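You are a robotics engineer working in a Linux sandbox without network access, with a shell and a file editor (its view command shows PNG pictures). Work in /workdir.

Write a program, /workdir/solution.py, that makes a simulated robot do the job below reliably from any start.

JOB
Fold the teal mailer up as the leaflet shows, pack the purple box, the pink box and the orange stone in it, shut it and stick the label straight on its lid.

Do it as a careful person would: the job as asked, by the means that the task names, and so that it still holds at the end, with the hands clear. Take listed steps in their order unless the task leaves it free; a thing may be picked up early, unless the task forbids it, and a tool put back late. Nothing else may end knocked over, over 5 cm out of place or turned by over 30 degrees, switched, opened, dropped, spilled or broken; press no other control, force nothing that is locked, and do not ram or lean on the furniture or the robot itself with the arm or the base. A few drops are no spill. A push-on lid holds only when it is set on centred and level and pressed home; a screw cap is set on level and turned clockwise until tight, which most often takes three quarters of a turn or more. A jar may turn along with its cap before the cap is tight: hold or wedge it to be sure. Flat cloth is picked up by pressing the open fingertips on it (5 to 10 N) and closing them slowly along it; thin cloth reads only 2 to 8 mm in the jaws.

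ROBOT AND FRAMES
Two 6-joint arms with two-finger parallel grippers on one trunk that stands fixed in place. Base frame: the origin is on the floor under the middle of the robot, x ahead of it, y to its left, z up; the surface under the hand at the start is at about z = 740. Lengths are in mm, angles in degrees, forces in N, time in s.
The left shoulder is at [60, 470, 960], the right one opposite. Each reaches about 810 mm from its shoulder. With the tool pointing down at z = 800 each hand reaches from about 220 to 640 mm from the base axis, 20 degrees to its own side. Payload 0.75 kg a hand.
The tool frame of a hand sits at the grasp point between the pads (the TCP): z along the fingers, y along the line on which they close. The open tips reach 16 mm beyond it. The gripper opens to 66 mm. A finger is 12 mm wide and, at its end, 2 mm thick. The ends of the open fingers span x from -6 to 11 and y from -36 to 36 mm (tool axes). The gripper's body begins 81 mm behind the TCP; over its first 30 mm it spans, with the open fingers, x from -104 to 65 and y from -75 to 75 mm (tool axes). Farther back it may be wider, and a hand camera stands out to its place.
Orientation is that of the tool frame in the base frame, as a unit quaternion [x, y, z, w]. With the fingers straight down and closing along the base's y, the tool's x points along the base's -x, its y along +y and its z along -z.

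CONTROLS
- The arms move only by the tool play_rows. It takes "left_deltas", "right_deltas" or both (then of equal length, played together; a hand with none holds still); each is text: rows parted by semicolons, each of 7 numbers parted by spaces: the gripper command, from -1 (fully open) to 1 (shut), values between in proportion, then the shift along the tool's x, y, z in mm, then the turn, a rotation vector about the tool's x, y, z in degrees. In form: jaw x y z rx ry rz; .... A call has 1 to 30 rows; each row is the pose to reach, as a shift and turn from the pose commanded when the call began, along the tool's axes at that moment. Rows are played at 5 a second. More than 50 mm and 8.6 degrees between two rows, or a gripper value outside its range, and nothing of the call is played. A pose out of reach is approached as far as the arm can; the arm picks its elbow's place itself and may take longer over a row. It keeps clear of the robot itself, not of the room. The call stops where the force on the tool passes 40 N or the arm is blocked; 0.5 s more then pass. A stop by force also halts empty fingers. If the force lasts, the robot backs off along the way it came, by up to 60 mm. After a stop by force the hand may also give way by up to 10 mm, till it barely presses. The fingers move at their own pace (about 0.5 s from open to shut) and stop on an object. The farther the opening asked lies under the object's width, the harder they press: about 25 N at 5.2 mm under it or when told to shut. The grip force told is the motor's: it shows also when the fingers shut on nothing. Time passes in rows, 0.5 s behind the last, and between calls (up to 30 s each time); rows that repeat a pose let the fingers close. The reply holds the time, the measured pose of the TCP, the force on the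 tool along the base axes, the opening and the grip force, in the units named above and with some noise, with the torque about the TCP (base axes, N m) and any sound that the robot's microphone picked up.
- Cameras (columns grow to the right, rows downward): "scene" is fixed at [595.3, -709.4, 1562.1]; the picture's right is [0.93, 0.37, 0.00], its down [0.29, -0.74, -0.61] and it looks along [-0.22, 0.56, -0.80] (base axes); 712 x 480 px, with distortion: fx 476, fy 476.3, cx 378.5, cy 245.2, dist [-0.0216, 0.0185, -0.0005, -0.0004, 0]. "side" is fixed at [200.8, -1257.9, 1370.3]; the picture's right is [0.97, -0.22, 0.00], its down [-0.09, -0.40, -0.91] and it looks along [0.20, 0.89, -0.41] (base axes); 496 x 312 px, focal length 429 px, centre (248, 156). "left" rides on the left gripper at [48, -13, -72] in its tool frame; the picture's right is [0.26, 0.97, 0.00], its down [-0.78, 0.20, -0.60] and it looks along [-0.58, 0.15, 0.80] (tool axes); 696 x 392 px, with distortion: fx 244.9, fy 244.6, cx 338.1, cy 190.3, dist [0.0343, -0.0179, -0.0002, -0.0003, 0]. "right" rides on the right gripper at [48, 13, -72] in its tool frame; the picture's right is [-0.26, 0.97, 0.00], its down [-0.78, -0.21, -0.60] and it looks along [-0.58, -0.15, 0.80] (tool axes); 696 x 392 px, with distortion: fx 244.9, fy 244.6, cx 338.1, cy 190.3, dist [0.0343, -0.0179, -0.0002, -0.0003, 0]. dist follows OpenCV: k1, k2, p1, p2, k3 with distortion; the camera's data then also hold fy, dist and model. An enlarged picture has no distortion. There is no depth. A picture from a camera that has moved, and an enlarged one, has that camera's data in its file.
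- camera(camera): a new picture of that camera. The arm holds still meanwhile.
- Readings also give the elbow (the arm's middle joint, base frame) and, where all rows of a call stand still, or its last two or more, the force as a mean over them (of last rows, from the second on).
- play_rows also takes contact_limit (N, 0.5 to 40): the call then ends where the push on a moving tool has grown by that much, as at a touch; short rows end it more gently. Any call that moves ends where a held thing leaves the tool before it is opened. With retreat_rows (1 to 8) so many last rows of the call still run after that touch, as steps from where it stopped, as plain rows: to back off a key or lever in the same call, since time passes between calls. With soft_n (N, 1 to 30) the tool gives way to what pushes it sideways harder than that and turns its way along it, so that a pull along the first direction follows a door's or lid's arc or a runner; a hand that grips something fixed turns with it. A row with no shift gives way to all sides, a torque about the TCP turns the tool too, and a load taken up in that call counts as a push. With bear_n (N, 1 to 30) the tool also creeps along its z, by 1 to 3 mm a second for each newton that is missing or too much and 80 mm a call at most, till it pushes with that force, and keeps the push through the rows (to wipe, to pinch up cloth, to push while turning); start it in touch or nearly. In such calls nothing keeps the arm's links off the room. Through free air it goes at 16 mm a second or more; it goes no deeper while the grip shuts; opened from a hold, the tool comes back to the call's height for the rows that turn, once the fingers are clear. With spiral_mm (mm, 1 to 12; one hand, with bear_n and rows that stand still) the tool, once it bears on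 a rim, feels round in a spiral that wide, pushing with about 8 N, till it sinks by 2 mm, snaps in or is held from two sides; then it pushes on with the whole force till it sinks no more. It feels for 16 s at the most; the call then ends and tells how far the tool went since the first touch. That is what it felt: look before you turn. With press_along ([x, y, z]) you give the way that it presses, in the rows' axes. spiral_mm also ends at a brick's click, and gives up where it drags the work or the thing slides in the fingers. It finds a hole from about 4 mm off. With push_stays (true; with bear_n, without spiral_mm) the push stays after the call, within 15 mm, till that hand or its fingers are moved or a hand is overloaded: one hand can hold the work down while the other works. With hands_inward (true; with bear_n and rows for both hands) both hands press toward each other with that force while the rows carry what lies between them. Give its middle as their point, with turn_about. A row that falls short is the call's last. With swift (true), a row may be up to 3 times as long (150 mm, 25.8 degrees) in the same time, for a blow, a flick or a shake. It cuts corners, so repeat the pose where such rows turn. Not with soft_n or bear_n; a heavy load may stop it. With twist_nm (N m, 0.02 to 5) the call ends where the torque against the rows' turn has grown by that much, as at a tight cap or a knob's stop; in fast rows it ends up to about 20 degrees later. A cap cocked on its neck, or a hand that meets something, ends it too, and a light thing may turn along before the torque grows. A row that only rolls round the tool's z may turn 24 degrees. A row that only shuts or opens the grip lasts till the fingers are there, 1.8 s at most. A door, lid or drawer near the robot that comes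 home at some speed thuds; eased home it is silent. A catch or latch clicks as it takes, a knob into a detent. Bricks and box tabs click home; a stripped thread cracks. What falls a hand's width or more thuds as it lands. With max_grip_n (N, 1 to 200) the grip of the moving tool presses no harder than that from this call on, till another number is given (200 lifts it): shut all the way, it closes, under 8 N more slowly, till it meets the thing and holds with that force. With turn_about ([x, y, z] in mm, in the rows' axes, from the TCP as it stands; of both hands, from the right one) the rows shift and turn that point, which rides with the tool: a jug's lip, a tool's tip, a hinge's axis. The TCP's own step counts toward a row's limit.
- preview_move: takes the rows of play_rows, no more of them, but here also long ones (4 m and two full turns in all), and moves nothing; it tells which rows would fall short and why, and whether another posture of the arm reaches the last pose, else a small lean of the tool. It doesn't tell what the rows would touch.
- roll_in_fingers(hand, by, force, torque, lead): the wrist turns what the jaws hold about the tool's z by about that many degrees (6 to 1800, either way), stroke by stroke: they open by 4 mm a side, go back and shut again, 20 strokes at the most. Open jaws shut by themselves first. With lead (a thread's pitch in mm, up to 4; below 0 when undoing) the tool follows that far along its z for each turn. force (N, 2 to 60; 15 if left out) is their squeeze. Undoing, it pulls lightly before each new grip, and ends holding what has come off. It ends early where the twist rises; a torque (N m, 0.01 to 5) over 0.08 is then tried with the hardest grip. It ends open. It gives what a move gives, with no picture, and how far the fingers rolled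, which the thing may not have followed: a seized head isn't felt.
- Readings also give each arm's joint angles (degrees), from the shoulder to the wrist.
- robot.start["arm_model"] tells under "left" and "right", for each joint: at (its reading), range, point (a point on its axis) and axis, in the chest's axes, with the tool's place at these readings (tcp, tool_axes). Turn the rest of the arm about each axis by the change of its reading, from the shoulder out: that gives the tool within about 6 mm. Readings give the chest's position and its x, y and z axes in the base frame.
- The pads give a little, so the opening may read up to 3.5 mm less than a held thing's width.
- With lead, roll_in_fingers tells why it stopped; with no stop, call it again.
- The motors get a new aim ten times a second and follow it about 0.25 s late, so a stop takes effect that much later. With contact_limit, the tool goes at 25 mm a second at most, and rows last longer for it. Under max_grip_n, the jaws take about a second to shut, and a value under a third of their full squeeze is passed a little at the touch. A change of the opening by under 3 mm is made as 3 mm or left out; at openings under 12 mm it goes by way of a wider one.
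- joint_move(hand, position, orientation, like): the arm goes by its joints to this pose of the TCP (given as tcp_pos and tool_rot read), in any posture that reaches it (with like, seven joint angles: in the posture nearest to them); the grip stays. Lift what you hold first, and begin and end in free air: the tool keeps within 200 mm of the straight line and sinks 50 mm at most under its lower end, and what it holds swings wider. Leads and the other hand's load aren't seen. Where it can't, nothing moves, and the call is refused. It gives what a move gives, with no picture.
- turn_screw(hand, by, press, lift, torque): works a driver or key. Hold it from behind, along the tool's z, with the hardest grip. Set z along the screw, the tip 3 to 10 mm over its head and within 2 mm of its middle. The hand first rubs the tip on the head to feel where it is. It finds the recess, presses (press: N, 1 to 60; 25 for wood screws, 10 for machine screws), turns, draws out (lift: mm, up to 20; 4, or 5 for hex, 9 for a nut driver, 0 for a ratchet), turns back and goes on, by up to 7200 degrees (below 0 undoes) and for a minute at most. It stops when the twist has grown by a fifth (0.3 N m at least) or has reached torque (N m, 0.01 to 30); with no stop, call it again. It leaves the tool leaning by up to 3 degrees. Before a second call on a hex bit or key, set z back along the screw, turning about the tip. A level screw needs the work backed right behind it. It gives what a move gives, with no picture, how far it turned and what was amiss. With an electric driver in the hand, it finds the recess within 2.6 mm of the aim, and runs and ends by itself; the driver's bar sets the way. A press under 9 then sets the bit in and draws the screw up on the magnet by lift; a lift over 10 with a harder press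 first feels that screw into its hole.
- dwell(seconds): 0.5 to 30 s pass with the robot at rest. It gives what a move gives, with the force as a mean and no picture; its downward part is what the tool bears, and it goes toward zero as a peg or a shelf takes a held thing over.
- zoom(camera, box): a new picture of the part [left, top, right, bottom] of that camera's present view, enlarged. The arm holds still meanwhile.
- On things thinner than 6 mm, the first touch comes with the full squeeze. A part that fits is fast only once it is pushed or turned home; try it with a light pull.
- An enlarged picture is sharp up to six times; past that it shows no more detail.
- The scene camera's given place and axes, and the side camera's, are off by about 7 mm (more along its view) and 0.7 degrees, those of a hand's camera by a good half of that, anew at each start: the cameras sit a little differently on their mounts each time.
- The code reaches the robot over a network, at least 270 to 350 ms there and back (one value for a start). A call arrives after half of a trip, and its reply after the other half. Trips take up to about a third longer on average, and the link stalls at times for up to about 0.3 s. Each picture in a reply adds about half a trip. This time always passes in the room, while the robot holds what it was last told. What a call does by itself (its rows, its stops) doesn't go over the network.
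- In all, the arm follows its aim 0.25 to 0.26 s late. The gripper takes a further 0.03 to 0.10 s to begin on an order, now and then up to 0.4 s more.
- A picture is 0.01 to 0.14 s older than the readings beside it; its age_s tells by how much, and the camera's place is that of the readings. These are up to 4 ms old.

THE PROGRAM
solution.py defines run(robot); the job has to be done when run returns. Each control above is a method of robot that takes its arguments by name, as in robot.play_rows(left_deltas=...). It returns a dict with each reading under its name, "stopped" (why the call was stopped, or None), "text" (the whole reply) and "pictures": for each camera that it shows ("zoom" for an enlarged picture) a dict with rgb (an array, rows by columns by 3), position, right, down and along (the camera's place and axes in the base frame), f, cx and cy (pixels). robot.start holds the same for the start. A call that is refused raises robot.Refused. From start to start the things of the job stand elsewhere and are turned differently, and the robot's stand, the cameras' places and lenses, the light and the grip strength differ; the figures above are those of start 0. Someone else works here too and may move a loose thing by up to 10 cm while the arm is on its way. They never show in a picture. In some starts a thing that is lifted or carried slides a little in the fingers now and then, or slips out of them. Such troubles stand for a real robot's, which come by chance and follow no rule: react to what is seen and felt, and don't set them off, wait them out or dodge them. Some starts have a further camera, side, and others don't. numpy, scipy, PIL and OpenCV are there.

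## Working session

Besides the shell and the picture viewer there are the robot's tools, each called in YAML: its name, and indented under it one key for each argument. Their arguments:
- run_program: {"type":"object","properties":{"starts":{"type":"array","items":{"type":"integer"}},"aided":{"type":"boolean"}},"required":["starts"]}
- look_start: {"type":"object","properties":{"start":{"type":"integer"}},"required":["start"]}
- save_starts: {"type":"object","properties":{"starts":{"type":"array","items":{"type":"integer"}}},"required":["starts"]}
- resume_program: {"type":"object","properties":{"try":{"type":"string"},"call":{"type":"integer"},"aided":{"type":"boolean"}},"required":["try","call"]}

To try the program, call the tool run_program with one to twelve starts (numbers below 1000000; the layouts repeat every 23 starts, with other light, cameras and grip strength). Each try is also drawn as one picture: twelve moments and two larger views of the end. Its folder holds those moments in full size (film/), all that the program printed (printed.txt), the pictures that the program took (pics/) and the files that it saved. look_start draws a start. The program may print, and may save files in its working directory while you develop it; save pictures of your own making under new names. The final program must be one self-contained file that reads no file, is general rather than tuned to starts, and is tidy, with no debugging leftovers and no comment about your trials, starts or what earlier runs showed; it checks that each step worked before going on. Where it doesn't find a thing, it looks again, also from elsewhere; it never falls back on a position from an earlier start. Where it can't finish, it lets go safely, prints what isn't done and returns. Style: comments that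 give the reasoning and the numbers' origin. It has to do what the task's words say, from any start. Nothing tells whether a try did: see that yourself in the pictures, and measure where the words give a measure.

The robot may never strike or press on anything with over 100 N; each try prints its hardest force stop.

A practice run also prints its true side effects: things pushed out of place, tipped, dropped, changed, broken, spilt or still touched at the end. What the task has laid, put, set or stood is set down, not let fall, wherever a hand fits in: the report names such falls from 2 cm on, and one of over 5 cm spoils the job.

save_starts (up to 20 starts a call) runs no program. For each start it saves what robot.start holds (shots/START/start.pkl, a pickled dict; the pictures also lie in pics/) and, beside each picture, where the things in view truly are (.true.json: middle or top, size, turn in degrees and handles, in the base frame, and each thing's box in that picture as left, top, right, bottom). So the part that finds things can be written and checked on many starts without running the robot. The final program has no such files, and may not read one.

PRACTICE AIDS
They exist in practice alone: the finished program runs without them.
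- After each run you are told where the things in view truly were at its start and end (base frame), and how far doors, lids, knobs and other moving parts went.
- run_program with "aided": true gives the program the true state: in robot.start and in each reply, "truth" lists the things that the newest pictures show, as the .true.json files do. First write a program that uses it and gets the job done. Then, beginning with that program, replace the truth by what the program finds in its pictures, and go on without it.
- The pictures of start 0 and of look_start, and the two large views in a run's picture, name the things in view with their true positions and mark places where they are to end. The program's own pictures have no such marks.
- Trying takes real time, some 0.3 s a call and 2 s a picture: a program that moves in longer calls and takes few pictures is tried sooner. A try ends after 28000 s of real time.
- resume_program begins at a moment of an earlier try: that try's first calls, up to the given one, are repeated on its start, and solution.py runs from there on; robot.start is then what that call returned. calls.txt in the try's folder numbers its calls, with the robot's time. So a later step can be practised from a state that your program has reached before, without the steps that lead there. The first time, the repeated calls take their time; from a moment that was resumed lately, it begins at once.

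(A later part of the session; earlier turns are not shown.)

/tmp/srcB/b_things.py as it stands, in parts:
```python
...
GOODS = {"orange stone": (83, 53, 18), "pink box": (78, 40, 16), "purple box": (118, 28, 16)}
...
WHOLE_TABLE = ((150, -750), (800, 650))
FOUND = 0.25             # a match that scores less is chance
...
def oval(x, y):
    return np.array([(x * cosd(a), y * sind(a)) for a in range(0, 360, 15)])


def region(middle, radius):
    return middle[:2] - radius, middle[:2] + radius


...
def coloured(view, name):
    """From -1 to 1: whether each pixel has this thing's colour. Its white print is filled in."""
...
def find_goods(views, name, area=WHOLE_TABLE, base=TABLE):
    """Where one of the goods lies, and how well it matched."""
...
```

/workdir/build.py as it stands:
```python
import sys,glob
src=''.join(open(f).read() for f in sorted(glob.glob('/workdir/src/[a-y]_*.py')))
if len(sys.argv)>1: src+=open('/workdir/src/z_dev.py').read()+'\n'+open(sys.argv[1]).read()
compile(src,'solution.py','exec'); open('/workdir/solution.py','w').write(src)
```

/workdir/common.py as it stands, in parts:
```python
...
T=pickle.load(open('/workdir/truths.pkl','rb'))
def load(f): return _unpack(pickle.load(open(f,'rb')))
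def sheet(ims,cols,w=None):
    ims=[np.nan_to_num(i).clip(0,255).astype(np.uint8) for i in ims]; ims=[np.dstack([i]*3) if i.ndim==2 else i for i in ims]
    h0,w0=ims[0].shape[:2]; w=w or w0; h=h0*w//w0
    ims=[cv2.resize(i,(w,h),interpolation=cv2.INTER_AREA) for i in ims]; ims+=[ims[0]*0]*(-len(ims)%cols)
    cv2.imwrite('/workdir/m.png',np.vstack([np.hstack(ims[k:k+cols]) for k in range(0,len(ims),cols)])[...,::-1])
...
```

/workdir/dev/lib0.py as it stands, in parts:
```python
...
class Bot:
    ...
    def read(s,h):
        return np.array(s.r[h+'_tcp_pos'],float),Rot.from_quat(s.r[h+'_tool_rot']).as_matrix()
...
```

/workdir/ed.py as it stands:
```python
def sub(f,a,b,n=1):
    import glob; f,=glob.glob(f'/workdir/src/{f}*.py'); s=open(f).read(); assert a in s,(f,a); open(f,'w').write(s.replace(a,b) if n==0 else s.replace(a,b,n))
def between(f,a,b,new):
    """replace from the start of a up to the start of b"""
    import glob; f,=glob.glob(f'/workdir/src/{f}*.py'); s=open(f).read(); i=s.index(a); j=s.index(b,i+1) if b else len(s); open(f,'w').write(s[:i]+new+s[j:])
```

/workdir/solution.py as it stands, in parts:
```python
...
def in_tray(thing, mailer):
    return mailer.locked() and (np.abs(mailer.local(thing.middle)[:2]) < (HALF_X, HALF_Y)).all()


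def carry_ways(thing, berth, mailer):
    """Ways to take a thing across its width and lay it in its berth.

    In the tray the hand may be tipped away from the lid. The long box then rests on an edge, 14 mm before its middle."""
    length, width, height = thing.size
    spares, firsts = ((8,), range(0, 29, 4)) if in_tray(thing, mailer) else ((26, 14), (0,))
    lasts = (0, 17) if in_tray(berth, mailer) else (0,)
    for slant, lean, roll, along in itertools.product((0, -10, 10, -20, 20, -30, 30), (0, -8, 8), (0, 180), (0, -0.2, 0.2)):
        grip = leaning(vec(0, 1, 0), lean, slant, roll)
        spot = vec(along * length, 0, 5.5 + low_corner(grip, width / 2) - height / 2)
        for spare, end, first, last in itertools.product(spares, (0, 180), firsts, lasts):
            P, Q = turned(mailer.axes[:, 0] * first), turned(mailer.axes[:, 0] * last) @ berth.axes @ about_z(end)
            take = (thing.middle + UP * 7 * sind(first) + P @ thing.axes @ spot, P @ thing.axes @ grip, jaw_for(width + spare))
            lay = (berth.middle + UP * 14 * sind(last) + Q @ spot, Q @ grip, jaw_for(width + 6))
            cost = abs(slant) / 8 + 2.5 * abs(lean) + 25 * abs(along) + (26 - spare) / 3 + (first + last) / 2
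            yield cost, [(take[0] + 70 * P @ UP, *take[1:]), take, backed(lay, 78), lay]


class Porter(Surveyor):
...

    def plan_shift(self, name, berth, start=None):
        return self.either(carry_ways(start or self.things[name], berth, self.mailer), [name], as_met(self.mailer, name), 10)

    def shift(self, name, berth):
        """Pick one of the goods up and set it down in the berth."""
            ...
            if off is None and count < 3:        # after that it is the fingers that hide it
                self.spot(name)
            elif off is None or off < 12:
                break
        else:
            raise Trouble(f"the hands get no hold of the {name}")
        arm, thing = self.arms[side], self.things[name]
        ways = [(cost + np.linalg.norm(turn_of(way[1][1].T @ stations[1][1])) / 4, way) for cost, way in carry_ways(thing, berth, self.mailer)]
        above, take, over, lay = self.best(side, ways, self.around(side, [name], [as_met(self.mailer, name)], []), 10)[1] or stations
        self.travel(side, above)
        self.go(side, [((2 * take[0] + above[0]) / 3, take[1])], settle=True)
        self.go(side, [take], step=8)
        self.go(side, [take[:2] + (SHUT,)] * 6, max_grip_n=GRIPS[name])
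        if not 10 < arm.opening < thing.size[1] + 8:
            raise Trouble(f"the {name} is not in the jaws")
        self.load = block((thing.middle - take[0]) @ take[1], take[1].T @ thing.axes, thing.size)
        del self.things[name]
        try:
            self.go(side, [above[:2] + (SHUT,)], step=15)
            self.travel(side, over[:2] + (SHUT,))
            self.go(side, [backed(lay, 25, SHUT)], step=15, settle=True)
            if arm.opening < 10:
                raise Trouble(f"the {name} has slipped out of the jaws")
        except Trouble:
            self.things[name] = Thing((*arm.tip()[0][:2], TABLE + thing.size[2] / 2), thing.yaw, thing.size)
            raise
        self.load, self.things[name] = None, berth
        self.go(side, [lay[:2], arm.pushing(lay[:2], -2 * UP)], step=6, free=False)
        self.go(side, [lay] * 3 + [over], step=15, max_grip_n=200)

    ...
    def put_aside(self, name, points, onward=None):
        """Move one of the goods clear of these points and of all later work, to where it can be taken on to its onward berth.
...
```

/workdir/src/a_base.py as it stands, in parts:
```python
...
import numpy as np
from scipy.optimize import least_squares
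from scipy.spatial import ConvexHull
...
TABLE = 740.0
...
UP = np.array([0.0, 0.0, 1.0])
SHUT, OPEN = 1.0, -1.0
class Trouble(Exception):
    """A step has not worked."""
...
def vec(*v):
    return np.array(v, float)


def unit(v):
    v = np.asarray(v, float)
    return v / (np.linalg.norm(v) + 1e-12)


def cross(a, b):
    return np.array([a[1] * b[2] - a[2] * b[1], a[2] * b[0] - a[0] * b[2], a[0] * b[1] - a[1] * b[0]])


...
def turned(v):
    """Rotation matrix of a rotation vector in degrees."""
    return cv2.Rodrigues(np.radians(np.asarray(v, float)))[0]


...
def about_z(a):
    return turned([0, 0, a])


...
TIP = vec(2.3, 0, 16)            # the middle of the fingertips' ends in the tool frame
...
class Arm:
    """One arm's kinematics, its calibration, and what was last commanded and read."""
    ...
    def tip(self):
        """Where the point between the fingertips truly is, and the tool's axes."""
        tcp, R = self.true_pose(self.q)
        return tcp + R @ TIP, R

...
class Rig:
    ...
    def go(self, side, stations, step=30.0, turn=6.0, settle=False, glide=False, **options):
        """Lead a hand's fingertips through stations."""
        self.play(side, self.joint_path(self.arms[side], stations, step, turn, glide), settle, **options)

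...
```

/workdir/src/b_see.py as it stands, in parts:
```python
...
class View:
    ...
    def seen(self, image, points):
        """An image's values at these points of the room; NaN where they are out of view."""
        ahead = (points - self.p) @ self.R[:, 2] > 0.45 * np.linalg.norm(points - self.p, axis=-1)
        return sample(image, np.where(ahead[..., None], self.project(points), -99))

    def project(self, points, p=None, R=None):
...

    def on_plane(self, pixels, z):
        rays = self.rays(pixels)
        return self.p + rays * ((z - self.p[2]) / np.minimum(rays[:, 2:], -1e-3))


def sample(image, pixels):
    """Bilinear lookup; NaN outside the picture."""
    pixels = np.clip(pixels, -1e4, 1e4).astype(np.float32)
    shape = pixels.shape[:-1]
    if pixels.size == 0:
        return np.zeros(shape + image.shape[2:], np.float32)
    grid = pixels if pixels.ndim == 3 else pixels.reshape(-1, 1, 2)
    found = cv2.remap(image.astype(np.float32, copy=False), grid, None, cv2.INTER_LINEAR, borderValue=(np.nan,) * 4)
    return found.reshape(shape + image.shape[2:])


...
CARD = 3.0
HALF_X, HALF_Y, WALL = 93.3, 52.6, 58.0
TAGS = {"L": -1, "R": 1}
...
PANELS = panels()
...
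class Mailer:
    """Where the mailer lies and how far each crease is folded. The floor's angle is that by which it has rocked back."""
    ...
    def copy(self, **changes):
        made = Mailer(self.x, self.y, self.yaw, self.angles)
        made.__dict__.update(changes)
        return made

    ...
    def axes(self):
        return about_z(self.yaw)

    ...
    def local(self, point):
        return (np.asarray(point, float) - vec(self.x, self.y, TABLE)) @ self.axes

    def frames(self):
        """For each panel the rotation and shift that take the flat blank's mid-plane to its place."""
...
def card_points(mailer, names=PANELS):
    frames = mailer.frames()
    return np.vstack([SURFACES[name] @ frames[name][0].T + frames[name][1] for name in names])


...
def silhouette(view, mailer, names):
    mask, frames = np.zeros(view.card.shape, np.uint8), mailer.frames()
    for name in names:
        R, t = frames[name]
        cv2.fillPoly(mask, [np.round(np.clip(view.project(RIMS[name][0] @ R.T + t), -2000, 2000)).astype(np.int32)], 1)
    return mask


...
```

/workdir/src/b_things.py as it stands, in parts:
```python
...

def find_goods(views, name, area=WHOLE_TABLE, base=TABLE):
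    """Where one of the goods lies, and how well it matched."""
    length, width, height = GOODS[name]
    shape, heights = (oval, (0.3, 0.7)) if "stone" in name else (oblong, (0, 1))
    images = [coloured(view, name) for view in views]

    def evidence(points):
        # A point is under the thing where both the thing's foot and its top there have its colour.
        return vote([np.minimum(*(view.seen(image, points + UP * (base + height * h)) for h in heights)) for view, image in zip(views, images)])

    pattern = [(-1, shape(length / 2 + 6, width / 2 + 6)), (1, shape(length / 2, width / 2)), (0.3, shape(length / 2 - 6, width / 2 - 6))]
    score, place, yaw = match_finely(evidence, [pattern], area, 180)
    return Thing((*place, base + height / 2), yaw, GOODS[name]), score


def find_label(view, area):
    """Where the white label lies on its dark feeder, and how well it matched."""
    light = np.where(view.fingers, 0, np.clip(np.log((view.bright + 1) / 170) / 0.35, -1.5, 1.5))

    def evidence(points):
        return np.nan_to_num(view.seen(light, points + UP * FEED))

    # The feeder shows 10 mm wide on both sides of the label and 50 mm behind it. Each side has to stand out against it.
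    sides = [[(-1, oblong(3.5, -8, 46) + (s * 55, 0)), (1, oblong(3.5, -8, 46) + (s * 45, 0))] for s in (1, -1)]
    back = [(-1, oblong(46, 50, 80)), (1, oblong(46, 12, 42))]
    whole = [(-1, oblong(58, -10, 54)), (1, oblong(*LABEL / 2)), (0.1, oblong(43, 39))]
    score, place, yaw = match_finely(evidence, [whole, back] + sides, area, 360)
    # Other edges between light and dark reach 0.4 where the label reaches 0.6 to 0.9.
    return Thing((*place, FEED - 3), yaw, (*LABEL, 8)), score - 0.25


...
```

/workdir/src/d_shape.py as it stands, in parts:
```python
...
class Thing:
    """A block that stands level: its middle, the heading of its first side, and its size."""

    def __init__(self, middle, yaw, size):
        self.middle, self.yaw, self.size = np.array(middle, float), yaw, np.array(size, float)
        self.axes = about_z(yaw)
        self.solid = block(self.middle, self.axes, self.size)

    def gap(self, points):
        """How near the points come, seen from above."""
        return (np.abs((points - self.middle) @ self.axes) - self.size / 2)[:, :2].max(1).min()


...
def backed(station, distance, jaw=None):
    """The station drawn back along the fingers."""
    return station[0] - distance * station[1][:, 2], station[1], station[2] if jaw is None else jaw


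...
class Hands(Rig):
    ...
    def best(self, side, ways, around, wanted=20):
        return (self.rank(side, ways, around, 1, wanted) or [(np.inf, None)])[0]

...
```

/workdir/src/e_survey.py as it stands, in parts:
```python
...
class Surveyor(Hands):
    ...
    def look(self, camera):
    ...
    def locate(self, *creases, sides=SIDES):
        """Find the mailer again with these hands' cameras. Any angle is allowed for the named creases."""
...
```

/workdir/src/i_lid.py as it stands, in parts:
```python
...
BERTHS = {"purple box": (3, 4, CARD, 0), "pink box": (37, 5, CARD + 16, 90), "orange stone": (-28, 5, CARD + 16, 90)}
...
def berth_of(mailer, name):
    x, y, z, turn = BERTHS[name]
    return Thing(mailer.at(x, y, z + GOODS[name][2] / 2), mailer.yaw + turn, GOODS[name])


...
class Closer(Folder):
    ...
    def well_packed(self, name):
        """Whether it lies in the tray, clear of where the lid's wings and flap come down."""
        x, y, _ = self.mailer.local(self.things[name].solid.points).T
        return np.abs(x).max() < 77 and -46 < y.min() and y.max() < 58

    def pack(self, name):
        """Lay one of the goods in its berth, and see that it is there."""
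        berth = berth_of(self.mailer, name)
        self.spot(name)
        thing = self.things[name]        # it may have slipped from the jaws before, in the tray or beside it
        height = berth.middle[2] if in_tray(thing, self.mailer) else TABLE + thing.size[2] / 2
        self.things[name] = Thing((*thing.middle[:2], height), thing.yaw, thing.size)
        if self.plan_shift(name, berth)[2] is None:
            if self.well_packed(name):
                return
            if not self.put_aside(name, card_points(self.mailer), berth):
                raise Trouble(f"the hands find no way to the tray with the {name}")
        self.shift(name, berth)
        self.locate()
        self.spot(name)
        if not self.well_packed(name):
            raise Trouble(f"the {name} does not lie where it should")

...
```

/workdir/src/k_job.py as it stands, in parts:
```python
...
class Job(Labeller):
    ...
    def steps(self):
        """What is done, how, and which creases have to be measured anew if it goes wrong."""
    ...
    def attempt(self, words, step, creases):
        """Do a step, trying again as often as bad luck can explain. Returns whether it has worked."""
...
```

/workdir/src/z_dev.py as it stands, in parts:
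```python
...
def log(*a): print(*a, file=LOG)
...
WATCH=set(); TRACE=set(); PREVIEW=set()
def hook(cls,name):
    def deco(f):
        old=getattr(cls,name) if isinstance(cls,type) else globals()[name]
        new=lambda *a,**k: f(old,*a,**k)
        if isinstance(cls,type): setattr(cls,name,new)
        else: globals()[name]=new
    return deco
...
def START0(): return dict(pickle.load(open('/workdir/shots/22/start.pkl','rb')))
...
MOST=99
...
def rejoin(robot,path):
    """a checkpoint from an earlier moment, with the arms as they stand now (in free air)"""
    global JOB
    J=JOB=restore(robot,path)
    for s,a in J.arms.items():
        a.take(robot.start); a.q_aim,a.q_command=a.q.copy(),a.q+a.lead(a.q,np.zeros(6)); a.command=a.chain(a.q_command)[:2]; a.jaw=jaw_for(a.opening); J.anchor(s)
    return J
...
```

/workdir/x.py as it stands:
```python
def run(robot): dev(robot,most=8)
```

View /workdir/m.png

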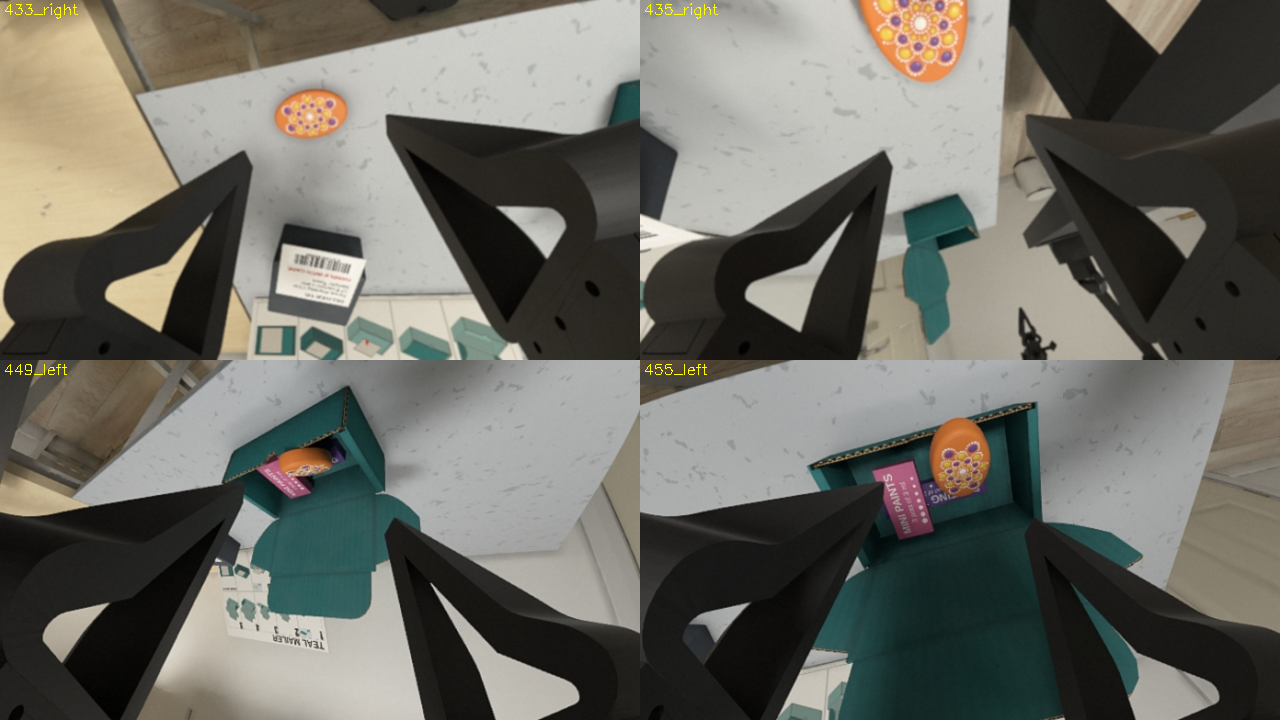

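```bash
cd /workdir; cat > /tmp/g.py <<'E'
exec(open('/workdir/common.py').read())
import json
d=json.load(open('runs/147_start95/pics/435_right.json'))
a=Arm('right',START0())
C=np.column_stack([d['right'],d['down'],d['along']]); R=C@a.lens_axes.T
print(R.round(2),np.degrees(np.arccos(-R[2,2])), np.array(d['position'])-R@a.lens+R@TIP)
m=Mailer(413,68,-88,{n:90 if n not in('floor','lid','flap','wing L','wing R') else 0 for n in PANELS})
for name in BERTHS:
  berth=berth_of(m,name); th=Thing((280,-480,749),90,GOODS[name]); seen=set()
  for cost,(ab,take,over,lay) in carry_ways(th,berth,m):
    z=m.axes.T@lay[1][:,2]; key=tuple(z.round(2))
    if key in seen or abs(z[0])>0.01: continue
    seen.add(key)
    pts=(th.solid.points-take[0])@take[1]
    worst=min((m.local(pts@lay[1].T+backed(lay,dd)[0])[:,1][m.local(pts@lay[1].T+backed(lay,dd)[0])[:,2]<60].min(initial=99)) for dd in range(0,79,3))
    print(name,round(cost,1),z.round(2),'front-most under the brim',round(worst,1))
E
python3 /tmp/g.py
```

```text
[[ 0.  -1.  -0.1]
 [-0.8 -0.1  0.5]
 [-0.5  0.1 -0.8]] 32.81301046718585 [ 344.5 -317.7  825.6]
purple box 0.0 [ 0.  0. -1.] front-most under the brim -10.0
purple box 8.5 [ 0.   0.3 -1. ] front-most under the brim -24.0
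purple box 20.0 [-0.   0.1 -1. ] front-most under the brim -17.9
purple box 28.5 [ 0.   0.4 -0.9] front-most under the brim -32.4
purple box 20.0 [-0.  -0.1 -1. ] front-most under the brim -10.0
purple box 28.5 [-0.   0.2 -1. ] front-most under the brim -17.8
pink box 0.0 [ 0.  0. -1.] front-most under the brim -34.0
pink box 8.5 [ 0.   0.3 -1. ] front-most under the brim -44.3
pink box 1.2 [ 0.   0.2 -1. ] front-most under the brim -40.8
pink box 9.8 [ 0.   0.5 -0.9] front-most under the brim -53.1
pink box 1.2 [-0.  -0.2 -1. ] front-most under the brim -34.0
pink box 9.8 [-0.   0.1 -1. ] front-most under the brim -38.3
pink box 2.5 [ 0.   0.3 -0.9] front-most under the brim -48.4
pink box 11.0 [ 0.   0.6 -0.8] front-most under the brim -66.1
pink box 2.5 [-0.  -0.3 -0.9] front-most under the brim -34.0
pink box 11.0 [-0.  -0.1 -1. ] front-most under the brim -34.6
pink box 3.8 [ 0.   0.5 -0.9] front-most under the brim -56.5
pink box 12.2 [ 0.   0.7 -0.7] front-most under the brim -80.4
pink box 3.8 [-0.  -0.5 -0.9] front-most under the brim -34.0
pink box 12.2 [-0.  -0.2 -1. ] front-most under the brim -34.6
orange stone 0.0 [ 0.  0. -1.] front-most under the brim -36.5
orange stone 8.5 [ 0.   0.3 -1. ] front-most under the brim -46.1
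orange stone 1.2 [ 0.   0.2 -1. ] front-most under the brim -43.3
orange stone 9.8 [ 0.   0.5 -0.9] front-most under the brim -56.6
orange stone 1.2 [-0.  -0.2 -1. ] front-most under the brim -36.5
orange stone 9.8 [-0.   0.1 -1. ] front-most under the brim -41.0
orange stone 2.5 [ 0.   0.3 -0.9] front-most under the brim -50.9
orange stone 11.0 [ 0.   0.6 -0.8] front-most under the brim -68.2
orange stone 2.5 [-0.  -0.3 -0.9] front-most under the brim -36.5
orange stone 11.0 [-0.  -0.1 -1. ] front-most under the brim -37.3
orange stone 3.8 [ 0.   0.5 -0.9] front-most under the brim -59.0
orange stone 12.2 [ 0.   0.7 -0.7] front-most under the brim -82.5
orange stone 3.8 [-0.  -0.5 -0.9] front-most under the brim -36.5
orange stone 12.2 [-0.  -0.2 -1. ] front-most under the brim -37.3
```

```bash
cd /workdir; cut -c1-170 runs/146_start89/log.txt | sed -n '/STEP 13/,/STEP 15/p'; echo 'def run(robot): dev(robot,most=2,until=15)' > x.py; python3 build.py x.py
```

```text
STEP 13 @411 packing the pink box t=0 cpu=106
    414 rec pink box 5 (array([9.4, 1.3, 0. ]), np.float64(-0.5))
    414 shift pink box [678. 411.] -> [386. -38.]
    416 rec pink box 1 (array([8.8, 0.7, 0. ]), np.float64(-0.5))
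    432 loc (384,-1,-89) d2 e(7.7,-2.2,-0.3) 631:0.84 
    435 rec pink box 22 (array([ 9.1, -2.9,  2. ]), np.float64(7.0))
  TROUBLE 435 the pink box does not lie where it should ['pack']
    443 loc (384,-1,-89) d0 e(7.7,-2.4,-0.3) 629:0.84 
    446 rec pink box 2 (array([10.6, -2.8,  2. ]), np.float64(7.0))
    446 shift pink box [375. -37.] -> [389. -38.]
    448 rec pink box 14 (array([ 0.6, -2.9,  2. ]), np.float64(3.0))
    450 rec pink box 1 (array([-0., -3.,  2.]), np.float64(3.0))
    465 loc (384,-1,-89) d1 e(8.2,-2.0,-0.1) 610:0.87 
    468 rec pink box 8 (array([ 7.8, -1.6,  0. ]), np.float64(0.5))
STEP 14 @468 packing the orange stone t=0 cpu=119
    470 rec orange stone 4 (array([ 6.2, -2.7,  0. ]), np.float64(0.0))
    470 shift orange stone [ 357. -312.] -> [389.  27.]
    473 rec orange stone 1 (array([ 5.6, -2.8,  0. ]), np.float64(0.0))
    489 loc (386,-0,-88) d2 e(7.9,-2.4,0.3) 478:0.74 
    492 rec orange stone 1 (array([ 4.7, -2. ,  0. ]), np.float64(0.5))
STEP 15 @492 placing the packed tray t=0 cpu=122
```

run_program:
  starts: [95]
  aided: true

```text
start 95: the program ran to its end; ended at 1145 s after 421 calls; force stops 0; side effects: none; picture: runs/148_start95/film.png
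truly, at the start (base frame, mm): teal mailer middle [376.0, 25.0, 741.0], turned -98.0 degrees; purple box middle [508.0, 326.0, 748.0], turned 2.0 degrees; teal mailer inside top [380.0, 25.0, 743.0], turned -98.0 degrees; pink box middle [448.0, -295.0, 748.0], turned 95.0 degrees; orange stone middle [545.0, -173.0, 749.0], turned -21.0 degrees; label middle [529.0, -357.0, 815.0], turned -110.0 degrees; teal mailer front wall middle [296.0, 37.0, 741.0], turned to -0.0 degrees (shut 90.0, open 0.0); teal mailer left front ear middle [312.0, 148.0, 741.0], turned to -0.0 degrees (shut 90.0, open 0.0); teal mailer right inner wall middle [351.0, -159.0, 741.0], turned to 0.0 degrees (shut 90.0, open 0.0); teal mailer left outer wall middle [393.0, 147.0, 741.0], turned to -0.0 degrees (shut 90.0, open 0.0); teal mailer right wall top middle [355.0, -128.0, 741.0], turned to 0.0 degrees (shut 90.0, open 0.0); teal mailer left wall top middle [397.0, 179.0, 741.0], turned to 0.0 degrees (shut 90.0, open 0.0); teal mailer back wall middle [457.0, 14.0, 741.0], turned to -0.0 degrees (shut 90.0, open 0.0); teal mailer right back ear middle [440.0, -97.0, 741.0], turned to 0.0 degrees (shut 90.0, open 0.0); label feeder middle [564.0, -370.0, 777.0], turned -110.0 degrees; teal mailer left back ear middle [471.0, 126.0, 741.0], turned to 0.0 degrees (shut 90.0, open 0.0)
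truly, at the end (base frame, mm): teal mailer middle [381.0, 64.0, 741.0], turned -87.0 degrees; purple box middle [390.0, 58.0, 751.0], turned -87.0 degrees; teal mailer inside top [385.0, 65.0, 743.0], turned -87.0 degrees; pink box middle [391.0, 30.0, 767.0], turned -178.0 degrees; orange stone middle [386.0, 97.0, 768.0], turned -84.0 degrees; label middle [529.0, -357.0, 815.0], turned -110.0 degrees; teal mailer left lid wing middle [430.0, 170.0, 851.0], turned to 1.3 degrees (shut 90.0, open 0.0); teal mailer left wall top middle [376.0, 155.0, 800.0], turned to 88.8 degrees (shut 90.0, open 0.0); teal mailer left front ear middle [346.0, 153.0, 769.0], turned to 89.4 degrees (shut 90.0, open 0.0); teal mailer left outer wall middle [376.0, 158.0, 771.0], turned to 89.5 degrees (shut 90.0, open 0.0); teal mailer left inner wall middle [376.0, 151.0, 771.0], turned to 90.5 degrees (shut 90.0, open 0.0); teal mailer left back ear middle [406.0, 156.0, 769.0], turned to 89.4 degrees (shut 90.0, open 0.0); label feeder middle [564.0, -370.0, 777.0], turned -110.0 degrees; teal mailer tuck flap middle [439.0, 68.0, 927.0], turned to 0.1 degrees (shut 90.0, open 0.0); teal mailer lid middle [436.0, 67.0, 850.0], turned to -1.5 degrees (shut 90.0, open 0.0); teal mailer front wall middle [328.0, 62.0, 770.0], turned to 89.4 degrees (shut 90.0, open 0.0)
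truly, parts that move: teal mailer front wall turns from 90 (shut) to 0 (open) degrees: -0 at the start, -0 to 126.6 on the way, 89.4 at the end; teal mailer left front ear turns from 90 (shut) to 0 (open) degrees: -0 at the start, -0 to 172 on the way, 89.4 at the end; teal mailer right inner wall turns from 90 (shut) to 0 (open) degrees: 0 at the start, 0 to 109.2 on the way, 89.3 at the end; teal mailer left outer wall turns from 90 (shut) to 0 (open) degrees: -0 at the start, -0.1 to 90.4 on the way, 89.5 at the end; teal mailer right wall top turns from 90 (shut) to 0 (open) degrees: 0 at the start, 0 to 98.3 on the way, 90 at the end; teal mailer left wall top turns from 90 (shut) to 0 (open) degrees: 0 at the start, 0 to 98.9 on the way, 88.8 at the end; teal mailer back wall turns from 90 (shut) to 0 (open) degrees: -0 at the start, -0.1 to 92.6 on the way, 89.3 at the end; teal mailer right back ear turns from 90 (shut) to 0 (open) degrees: 0 at the start, 0 to 168.7 on the way, 89.4 at the end
While folding the front: the front has not stayed up.
```

```bash
cd /workdir; cat > /tmp/e.py <<'E'
from ed import *
sub('f_','''            cost = abs(slant) / 8 + 2.5 * abs(lean) + 25 * abs(along) + (26 - spare) / 3 + (first + last) / 2
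            yield cost, [(take[0] + 70 * P @ UP, *take[1:]), take, backed(lay, 78), lay]
''','''            # The hand comes in along its fingers, but once the thing's ends are between the walls it may not move lengthwise.
            rim = (lay[0] + 45 * unit(cross(berth.axes[:, 0], cross(berth.axes[:, 0], lay[1][:, 2]))), *lay[1:])
            cost = abs(slant) / 8 + 2.5 * abs(lean) + 25 * abs(along) + (26 - spare) / 3 + (first + last) / 2
            yield cost, [(take[0] + 70 * P @ UP, *take[1:]), take, backed(rim, 35), rim, lay]
''')
sub('f_','''    def plan_shift(self, name, berth, start=None):''','''    def slid(self, side, name, thing, take):
        """How far the held thing is off its place between the pads, along its length, in the tool's axes.

        The picture is read as if the hand still stood where it took the thing."""
        view, (tip, R) = self.look(side), self.arms[side].tip()
        view.p, view.R = take[0] + take[1] @ R.T @ (view.p - tip), take[1] @ R.T @ view.R
        seen, score = find_goods([view], name, region(thing.middle, 30), thing.middle[2] - thing.size[2] / 2)
        return (score > FOUND) * np.clip((seen.middle - thing.middle) @ thing.axes[:, 0], -20, 20) * thing.axes[:, 0] @ take[1]

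    def plan_shift(self, name, berth, start=None):''')
sub('f_','''        above, take, over, lay = self.best(''','''        above, take, over, rim, lay = self.best(''')
sub('f_','''            self.go(side, [backed(lay, 25, SHUT)], step=15, settle=True)
''','''            off = lay[1] @ self.slid(side, name, thing, take)
            rim, lay = ((tip - off, R, jaw) for tip, R, jaw in (rim, lay))
            self.go(side, [rim[:2]], step=15, settle=True)
''')
sub('f_','''[lay] * 3 + [over], step=15''','''[lay] * 3 + [rim, over], step=15''')
between('i_','''        thing = self.things[name]        # it may have slipped''','''        self.shift(name, berth)''','''        # It may have slipped from the jaws before: onto the table, into the tray, or with one end onto the brim.
        thing = self.things[name]
        for height in berth.middle[2] + vec(0, 20) if in_tray(thing, self.mailer) else [TABLE + thing.size[2] / 2]:
            self.things[name] = Thing((*thing.middle[:2], height), thing.yaw, thing.size)
            if self.plan_shift(name, berth)[2]:
                break
            if self.well_packed(name):
                return
        else:
            if not self.put_aside(name, card_points(self.mailer), berth):
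                raise Trouble(f"the hands find no way to the tray with the {name}")
''')
sub('b_see','''HALF_X, HALF_Y, WALL = 93.3, 52.6, 58.0''','''HALF_X, HALF_Y = 93.3, 52.6''')
between('b_see','''
    def on_plane(self, pixels, z):''','''

def sample(''','')
E
cat ed.py; grep -n "rays(\|on_plane" src/*.py common.py
```

```text
def sub(f,a,b,n=1):
    import glob; f,=glob.glob(f'/workdir/src/{f}*.py'); s=open(f).read(); assert a in s,(f,a); open(f,'w').write(s.replace(a,b) if n==0 else s.replace(a,b,n))
def between(f,a,b,new):
    """replace from the start of a up to the start of b"""
    import glob; f,=glob.glob(f'/workdir/src/{f}*.py'); s=open(f).read(); i=s.index(a); j=s.index(b,i+1) if b else len(s); open(f,'w').write(s[:i]+new+s[j:])
src/b_see.py:47:    def rays(self, pixels):
src/b_see.py:52:    def on_plane(self, pixels, z):
src/b_see.py:53:        rays = self.rays(pixels)
```

```bash
cd /workdir; python3 - <<'E'
s=open('/tmp/e.py').read()
s=s.replace("""between('b_see','''
    def on_plane(self, pixels, z):''','''

def sample(''','')""","""between('b_see','''
    def rays(self, pixels):''','''

def sample(''','')""")
open('/tmp/e.py','w').write(s)
E
cp -r src /tmp/src_147; PYTHONPATH=. python3 /tmp/e.py; sed -n 34,52p src/b_see.py; cat >> src/z_dev.py <<'E'
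@hook(Porter,'slid')
def _(old,J,side,name,thing,take):
    r=old(J,side,name,thing,take); t=getattr(J,'truth',{}).get(name); tip,R=J.arms[side].tip()
    log('   ',J.n,'slid',name,round(r@take[1].T@thing.axes[:,0],1),'slant',round(np.degrees(np.arccos(-R[2,2]))),'o',J.arms[side].opening); return r
@hook(Closer,'well_packed')
def _(old,J,name):
    T=getattr(J,'truth',{}); t,m=T.get(name),T.get('teal mailer')
    if t and m: log('   ',J.n,'lies',name,'true',Mailer(*m['centre'][:2],m['yaw']).local(t['centre']).round(),'seen',J.mailer.local(J.things[name].middle).round())
    return old(J,name)
E
cat > x.py <<'E'
def run(robot):
    global MOST; MOST=4
    J=rejoin(robot,'148_start95/ck_14.pkl'); J.mailer=J.mailer.copy(x=413,y=68)
    th=J.things['orange stone']; J.things['orange stone']=Thing((400,95,749),0,th.size)
    for k in ('pink box','purple box'): J.things[k]=berth_of(J.mailer,k)
    J.locate()
    WATCH.add('shift')
    log(J.attempt(*J.steps()[14]))
E
python3 build.py x.py
```

```text
        ahead = (points - self.p) @ self.R[:, 2] > 0.45 * np.linalg.norm(points - self.p, axis=-1)
        return sample(image, np.where(ahead[..., None], self.project(points), -99))

    def project(self, points, p=None, R=None):
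        local = (points - (self.p if p is None else p)) @ (self.R if R is None else R)
        depth = np.maximum(local[..., 2], 1e-3)
        x, y = local[..., 0] / depth, local[..., 1] / depth
        k1, k2, p1, p2, k3 = self.dist
        r = np.minimum(x * x + y * y, 3.2)       # beyond the picture's corners the polynomial folds back
        gain = 1 + r * (k1 + r * (k2 + r * k3))
        return np.stack([x * gain + 2 * p1 * x * y + p2 * (r + 2 * x * x),
                         y * gain + p1 * (r + 2 * y * y) + 2 * p2 * x * y], -1) * self.f + self.centre


def sample(image, pixels):
    """Bilinear lookup; NaN outside the picture."""
    pixels = np.clip(pixels, -1e4, 1e4).astype(np.float32)
    shape = pixels.shape[:-1]
    if pixels.size == 0:
```

resume_program:
  try: "147_start95"
  call: 393
  aided: true

```text
start 95: the program crashed; ended at 1263 s after 49 calls; force stops 0; side effects: none; picture: runs/149_start95/film.png
truly, at the start (base frame, mm): teal mailer middle [376.0, 25.0, 741.0], turned -98.0 degrees; purple box middle [508.0, 326.0, 748.0], turned 2.0 degrees; teal mailer inside top [380.0, 25.0, 743.0], turned -98.0 degrees; pink box middle [448.0, -295.0, 748.0], turned 95.0 degrees; orange stone middle [545.0, -173.0, 749.0], turned -21.0 degrees; label middle [529.0, -357.0, 815.0], turned -110.0 degrees; teal mailer front wall middle [296.0, 37.0, 741.0], turned to -0.0 degrees (shut 90.0, open 0.0); teal mailer left front ear middle [312.0, 148.0, 741.0], turned to -0.0 degrees (shut 90.0, open 0.0); teal mailer right inner wall middle [351.0, -159.0, 741.0], turned to 0.0 degrees (shut 90.0, open 0.0); teal mailer left outer wall middle [393.0, 147.0, 741.0], turned to -0.0 degrees (shut 90.0, open 0.0); teal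 mailer right wall top middle [355.0, -128.0, 741.0], turned to 0.0 degrees (shut 90.0, open 0.0); teal mailer left wall top middle [397.0, 179.0, 741.0], turned to 0.0 degrees (shut 90.0, open 0.0); teal mailer back wall middle [457.0, 14.0, 741.0], turned to -0.0 degrees (shut 90.0, open 0.0); teal mailer right back ear middle [440.0, -97.0, 741.0], turned to 0.0 degrees (shut 90.0, open 0.0); label feeder middle [564.0, -370.0, 777.0], turned -110.0 degrees; teal mailer left back ear middle [471.0, 126.0, 741.0], turned to 0.0 degrees (shut 90.0, open 0.0)
truly, at the end (base frame, mm): teal mailer middle [413.0, 68.0, 741.0], turned -88.0 degrees; purple box middle [423.0, 63.0, 751.0], turned -88.0 degrees; teal mailer inside top [417.0, 69.0, 743.0], turned -88.0 degrees; pink box middle [420.0, 33.0, 767.0], turned -180.0 degrees; orange stone middle [392.0, 95.0, 789.0], turned -90.0 degrees; label middle [529.0, -357.0, 815.0], turned -110.0 degrees; teal mailer lid middle [469.0, 70.0, 850.0], turned to -1.3 degrees (shut 90.0, open 0.0); teal mailer left wall top middle [411.0, 159.0, 800.0], turned to 87.0 degrees (shut 90.0, open 0.0); teal mailer front wall middle [361.0, 67.0, 770.0], turned to 89.5 degrees (shut 90.0, open 0.0); teal mailer left inner wall middle [411.0, 155.0, 771.0], turned to 92.3 degrees (shut 90.0, open 0.0); teal mailer left lid wing middle [465.0, 173.0, 851.0], turned to 1.3 degrees (shut 90.0, open 0.0); teal mailer left front ear middle [381.0, 158.0, 769.0], turned to 89.4 degrees (shut 90.0, open 0.0); teal mailer tuck flap middle [471.0, 70.0, 927.0], turned to 0.1 degrees (shut 90.0, open 0.0); teal mailer back wall middle [466.0, 70.0, 771.0], turned to 89.3 degrees (shut 90.0, open 0.0); teal mailer left outer wall middle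 [411.0, 162.0, 771.0], turned to 89.5 degrees (shut 90.0, open 0.0); teal mailer left back ear middle [441.0, 159.0, 769.0], turned to 89.4 degrees (shut 90.0, open 0.0)
truly, parts that move: teal mailer front wall turns from 90 (shut) to 0 (open) degrees: -0 at the start, -0 to 133.5 on the way, 89.5 at the end; teal mailer left front ear turns from 90 (shut) to 0 (open) degrees: -0 at the start, -0 to 172 on the way, 89.4 at the end; teal mailer right inner wall turns from 90 (shut) to 0 (open) degrees: 0 at the start, 0 to 109.7 on the way, 89.6 at the end; teal mailer left outer wall turns from 90 (shut) to 0 (open) degrees: -0 at the start, -0 to 90.4 on the way, 89.5 at the end; teal mailer right wall top turns from 90 (shut) to 0 (open) degrees: 0 at the start, 0 to 97.9 on the way, 89.7 at the end; teal mailer left wall top turns from 90 (shut) to 0 (open) degrees: 0 at the start, 0 to 98.3 on the way, 87 at the end; teal mailer back wall turns from 90 (shut) to 0 (open) degrees: -0 at the start, -0.1 to 92.6 on the way, 89.3 at the end; teal mailer right back ear turns from 90 (shut) to 0 (open) degrees: 0 at the start, 0 to 168.3 on the way, 89.4 at the end
While packing the orange stone: the hands have no room at the orange stone.
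While packing the orange stone: the hands have no room at the orange stone.
While packing the orange stone: the hands have no room at the orange stone.
Traceback (most recent call last):
  File "solution.py", line 2682, in attempt
    step()
    ~~~~^^
  File "solution.py", line 2408, in pack
    self.shift(name, berth)
    ~~~~~~~~~~^^^^^^^^^^^^^
  File "solution.py", line 2714, in <lambda>
    new=lambda *a,**k: f(old,*a,**k)
                       ~^^^^^^^^^^^^
  File "solution.py", line 2820, in _
    def _(old,J,name,berth): log('   ',J.n,'shift',name,J.things[name].middle[:2].round(),'->',berth.middle[:2].round()); old(J,name,berth)
                                                                                                                          ~~~^^^^^^^^^^^^^^
  File "solution.py", line 1460, in shift
    self.shove(name)
    ~~~~~~~~~~^^^^^^
  File "solution.py", line 2714, in <lambda>
    new=lambda *a,**k: f(old,*a,**k)
                       ~^^^^^^^^^^^^
  File "solution.py", line 2822, in _
    def _(old,J,name): log('   ',J.n,'shove',name); old(J,name)
                                                    ~~~^^^^^^^^
  File "solution.py", line 1526, in shove
    raise Trouble(f"the hands have no room at the {name}")
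<run_path>.Trouble: the hands have no room at the orange stone

During handling of the above exception, another exception occurred:

Traceback (most recent call last):
  File "solution.py", line 2910, in run
    log(J.attempt(*J.steps()[14]))
        ~~~~~~~~~^^^^^^^^^^^^^^^^
  File "solution.py", line 2686, in attempt
    self.withdraw()
    ~~~~~~~~~~~~~^^
  File "solution.py", line 2714, in <lambda>
    new=lambda *a,**k: f(old,*a,**k)
                       ~^^^^^^^^^^^^
  File "solution.py", line 2851, in _
    if J.troubles>=MOST: raise Enough
                         ^^^^^^^^^^^^
<run_path>.Enough
```

```bash
cd /workdir; cut -c1-170 runs/149_start95/log.txt; ls runs/149_start95/v; cat common.py | head -40
```

```text
    402 loc (416,67,-88) d4 e(3.5,-0.9,-0.4) 636:0.78 
    405 rec orange stone 16 (array([  6.7,   2. , -40. ]), np.float64(-14.0))
    405 shift orange stone [399.  97.] -> [421.  95.]
    408 rec orange stone 32 (array([-24. ,  -6.1, -21. ]), np.float64(-14.0))
    408 shove orange stone
  TROUBLE 408 the hands have no room at the orange stone ['pack', 'shift', 'shove']
    416 loc (417,68,-88) d1 e(3.6,-0.3,-0.2) 625:0.77 
    419 rec orange stone 84 (array([  3.4,  -1.5, -21. ]), np.float64(-70.5))
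    419 shift orange stone [395.  94.] -> [421.  96.]
    422 rec orange stone 76 (array([ -1.2,  -4.2, -21. ]), np.float64(0.0))
    424 rec orange stone 36 (array([-26.5,  -7.6, -21. ]), np.float64(-10.5))
    426 rec orange stone 29 (array([ -6.6,  -3. , -21. ]), np.float64(-19.5))
    428 rec orange stone 23 (array([-25.3,  -7.1, -21. ]), np.float64(-15.5))
    428 shove orange stone
  TROUBLE 428 the hands have no room at the orange stone ['pack', 'shift', 'shove']
    436 loc (417,67,-88) d0 e(3.6,-0.7,-0.4) 626:0.77 
    439 rec orange stone 75 (array([  3.1,  -3.7, -21. ]), np.float64(-62.0))
    439 shift orange stone [395.  91.] -> [421.  95.]
    442 rec orange stone 56 (array([ -4.3,  -1.2, -21. ]), np.float64(-14.0))
    444 rec orange stone 23 (array([-24.4,  -5.3, -21. ]), np.float64(-16.5))
    444 shove orange stone
  TROUBLE 444 the hands have no room at the orange stone ['pack', 'shift', 'shove']
0402_loc.pkl
0405_rec.pkl
0408_rec.pkl
0416_loc.pkl
0419_rec.pkl
0422_rec.pkl
0424_rec.pkl
0426_rec.pkl
0428_rec.pkl
0436_loc.pkl
0439_rec.pkl
0442_rec.pkl
0444_rec.pkl
import pickle,sys,glob,os,subprocess,time
_cwd=os.getcwd(); os.chdir('/tmp')
exec(compile(''.join(open(f).read() for f in sorted(glob.glob('/workdir/src/[a-z]_*.py'))),'sol','exec')); os.chdir(_cwd); LOG=sys.stdout; DRY=True
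T=pickle.load(open('/workdir/truths.pkl','rb'))
def load(f): return _unpack(pickle.load(open(f,'rb')))
def sheet(ims,cols,w=None):
    ims=[np.nan_to_num(i).clip(0,255).astype(np.uint8) for i in ims]; ims=[np.dstack([i]*3) if i.ndim==2 else i for i in ims]
    h0,w0=ims[0].shape[:2]; w=w or w0; h=h0*w//w0
    ims=[cv2.resize(i,(w,h),interpolation=cv2.INTER_AREA) for i in ims]; ims+=[ims[0]*0]*(-len(ims)%cols)
    cv2.imwrite('/workdir/m.png',np.vstack([np.hstack(ims[k:k+cols]) for k in range(0,len(ims),cols)])[...,::-1])
def drawn(v,m):
    im=v.rgb.copy()
    for n,(R,t) in m.frames().items(): cv2.polylines(im,[np.round(np.clip(v.project(np.c_[PANELS[n][3],np.zeros(len(PANELS[n][3]))]@R.T+t),-2000,2000)*8).astype(np.int32)],True,(255,0,0),1,cv2.LINE_AA,3)
    return im
class Still:
    Refused=RuntimeError; start=pickle.load(open('/workdir/shots/22/start.pkl','rb'))
def ideal():
    J=Job(Still()); J.table=(vec(190,-600),vec(800,500))
    for s,a in J.arms.items():
        a.q=a.q_aim=a.posture(*J.rest(s)[:2],a.postures([J.rest(s)])[0][0])[0]
    return J
def fmt(v): return f"{'--' if np.isinf(v) else int(v):>4}"
ROOMS=pickle.load(open('/workdir/rooms2.pkl','rb'))
def layout(L):
    J=ideal(); t=T[L]; m=t['teal mailer']; J.mailer=Mailer(*m['centre'][:2],m['yaw']); mid,near,far=ROOMS[L]; J.table=(vec(*near),vec(800,far))
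    J.things={n:Thing(t[n]['centre'],t[n]['yaw']+90*('stone' in n),s) for n,s in GOODS.items()}
    l=J.things['label']=Thing((*t['label']['centre'][:2],FEED-3),t['label']['yaw'],(*LABEL,8)); J.things['feeder']=feeder_of(l)
    foot=vec(mid[0]-88,mid[1],TABLE); lf=Thing((*mid,872),-90,(426,200,265))
    lf.solid=Solid([[foot+lf.axes@vec(*c,z) for c in oblong(213,y,188)] for y,z in ((-12,0),(122,268))]); J.things['leaflet']=lf
    return J
def plan_view(J,extra=(),k=0.6):
    im=np.full((int(750*k),int(1300*k),3),255,np.uint8); P=lambda p: np.round(np.c_[(600-p[:,1])*k,(880-p[:,0])*k]).astype(np.int32)
    n,f=J.table; cv2.polylines(im,[P(np.array([n,(n[0],f[1]),f,(f[0],n[1])]))],True,(150,150,150))
    for nm,t in J.things.items(): cv2.polylines(im,[cv2.convexHull(P(t.solid.points))],True,(255,120,0) if nm in GOODS else (0,0,0),2)
    for m in [J.mailer,*extra]:
        for nm,(R,t) in m.frames().items(): cv2.polylines(im,[P(np.c_[PANELS[nm][3],np.zeros(len(PANELS[nm][3]))]@R.T+t)],True,(0,150,150) if m is J.mailer else (0,0,255))
    return im
```

```bash
cd /workdir; cat > /tmp/e.py <<'E'
from ed import *
sub('a_','from scipy.optimize import least_squares','from scipy.optimize import differential_evolution, least_squares')
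sub('d_','''    """A block that stands level: its middle, the heading of its first side, and its size."""

    def __init__(self, middle, yaw, size):
        self.middle, self.yaw, self.size = np.array(middle, float), yaw, np.array(size, float)
        self.axes = about_z(yaw)
''','''    """A block: its middle, the heading of its first side, its size, and its tilt about the robot's x and y."""

    def __init__(self, middle, yaw, size, tilt=(0, 0)):
        self.middle, self.yaw, self.size = np.array(middle, float), yaw, np.array(size, float)
        self.axes = turned((*tilt, 0)) @ about_z(yaw)
''')
sub('b_things','''def find_goods(views, name, area=WHOLE_TABLE, base=TABLE):
    """Where one of the goods lies, and how well it matched."""
    length, width, height = GOODS[name]
    shape, heights = (oval, (0.3, 0.7)) if "stone" in name else (oblong, (0, 1))
''','''def form_of(name):
    """A thing's outline, and between which parts of its height it is that wide."""
    return (oval, (0.3, 0.7)) if "stone" in name else (oblong, (0, 1))


def find_goods(views, name, area=WHOLE_TABLE, base=TABLE):
    """Where one of the goods lies, and how well it matched."""
    (length, width, height), (shape, heights) = GOODS[name], form_of(name)
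''')
sub('b_things','''def find_label(view, area):''','''def find_fallen(views, name, near, mailer):
    """One of the goods that has fallen into the tray, at any height and tilt: the pose whose outline holds most of its colour."""
    (length, width, height), (shape, heights) = GOODS[name], form_of(name)
    body, sums = np.array([(x, y, height * (h - 0.5)) for x, y in shape(length / 2, width / 2) for h in heights]), []
    for view in views:
        # It may go on behind the walls that the camera sees from outside.
        outside = [wall for wall in ("front", "back", "outer L", "outer R") for R, t in [mailer.frames()[wall]] if (view.p - t) @ R[:, 2] < 0]
        image = coloured(view, name)
        sums.append(np.where(silhouette(view, mailer, outside), np.maximum(image, 0), image))

    def misfit(x):
        points, total = x[:3] + body @ (turned((*x[4:], 0)) @ about_z(x[3])).T, 0.0
        for view, image in zip(views, sums):
            hull = cv2.convexHull(np.clip(view.project(points), 0, image.shape[::-1]).round().astype(np.int32))
            left, top, wide, high = cv2.boundingRect(hull)
            part = image[top:top + high, left:left + wide]
            total -= (part * cv2.fillConvexPoly(np.zeros((high, wide), np.uint8), hull - (left, top), 1)[:len(part), :part.shape[1]]).sum()
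        return total

    bounds = [*zip(*region(near, 35)), (TABLE + 8, TABLE + 70), (-100, 100), (-50, 50), (-50, 50)]
    x = differential_evolution(misfit, bounds, maxiter=120, tol=1e-3, seed=0, polish=False).x
    return Thing(x[:3], x[3], GOODS[name], x[4:])


def find_label(view, area):''')
E
PYTHONPATH=. python3 /tmp/e.py; cat > /tmp/g.py <<'E'
exec(open('/workdir/common.py').read())
d='runs/149_start95/v/'
L=load(d+'0416_loc.pkl'); m=L['after']; V={k:load(d+k+'_rec.pkl')['view'] for k in ('0405','0408','0419','0422','0426','0439')}
for k,v in V.items(): print(k,v.readings[0],m.local(v.p).round())
print([m.local(v.p).round() for v in L['views']])
ims=[]
for views in (L['views']+[V['0419']],[V['0405'],V['0419']],L['views'],[V['0419'],V['0408']]):
    t0=time.time(); th=find_fallen(views,'orange stone',vec(399,97,0),m); print(th.middle,th.axes.round(2).ravel()*100,time.time()-t0)
    for v in (views*2)[:3]:
        im=v.rgb.copy(); pts=np.c_[oval(41.5,26.5),np.zeros(24)]@th.axes.T+th.middle; px=v.project(pts)
        cv2.polylines(im,[np.round(px*8).astype(np.int32)],True,(0,255,0),1,cv2.LINE_AA,3); c=px.mean(0)
        ims.append(cv2.warpAffine(im,np.array([[1.5,0,150-1.5*c[0]],[0,1.5,100-1.5*c[1]]]),(300,200)))
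sheet(ims,3)
E
python3 /tmp/g.py
```

```text
0405 left [-17. -85. 259.]
0408 left [-33.  23. 185.]
0419 left [ -18. -117.  278.]
0422 left [-30. -63. 192.]
0426 left [-23. -69. 192.]
0439 left [ -16. -118.  278.]
[array([-171., -175.,  240.]), array([ 195., -156.,  245.])]
[389.9  94.7 792.4] [ 87.  10.  48.  -8.  99.  -7. -48.   3.  88.] 1.1675407886505127
[391.4  95.  787.7] [ 86.   8.  50.  -5. 100.  -7. -51.   3.  86.] 0.7823607921600342
[384.   97.3 799.3] [ 49.  81.  32. -81.  56. -16. -31. -18.  94.] 1.0030553340911865
[391.6  94.9 789.6] [ 86.  -5.  50.   3. 100.   5. -51.  -3.  86.] 0.6422998905181885
```

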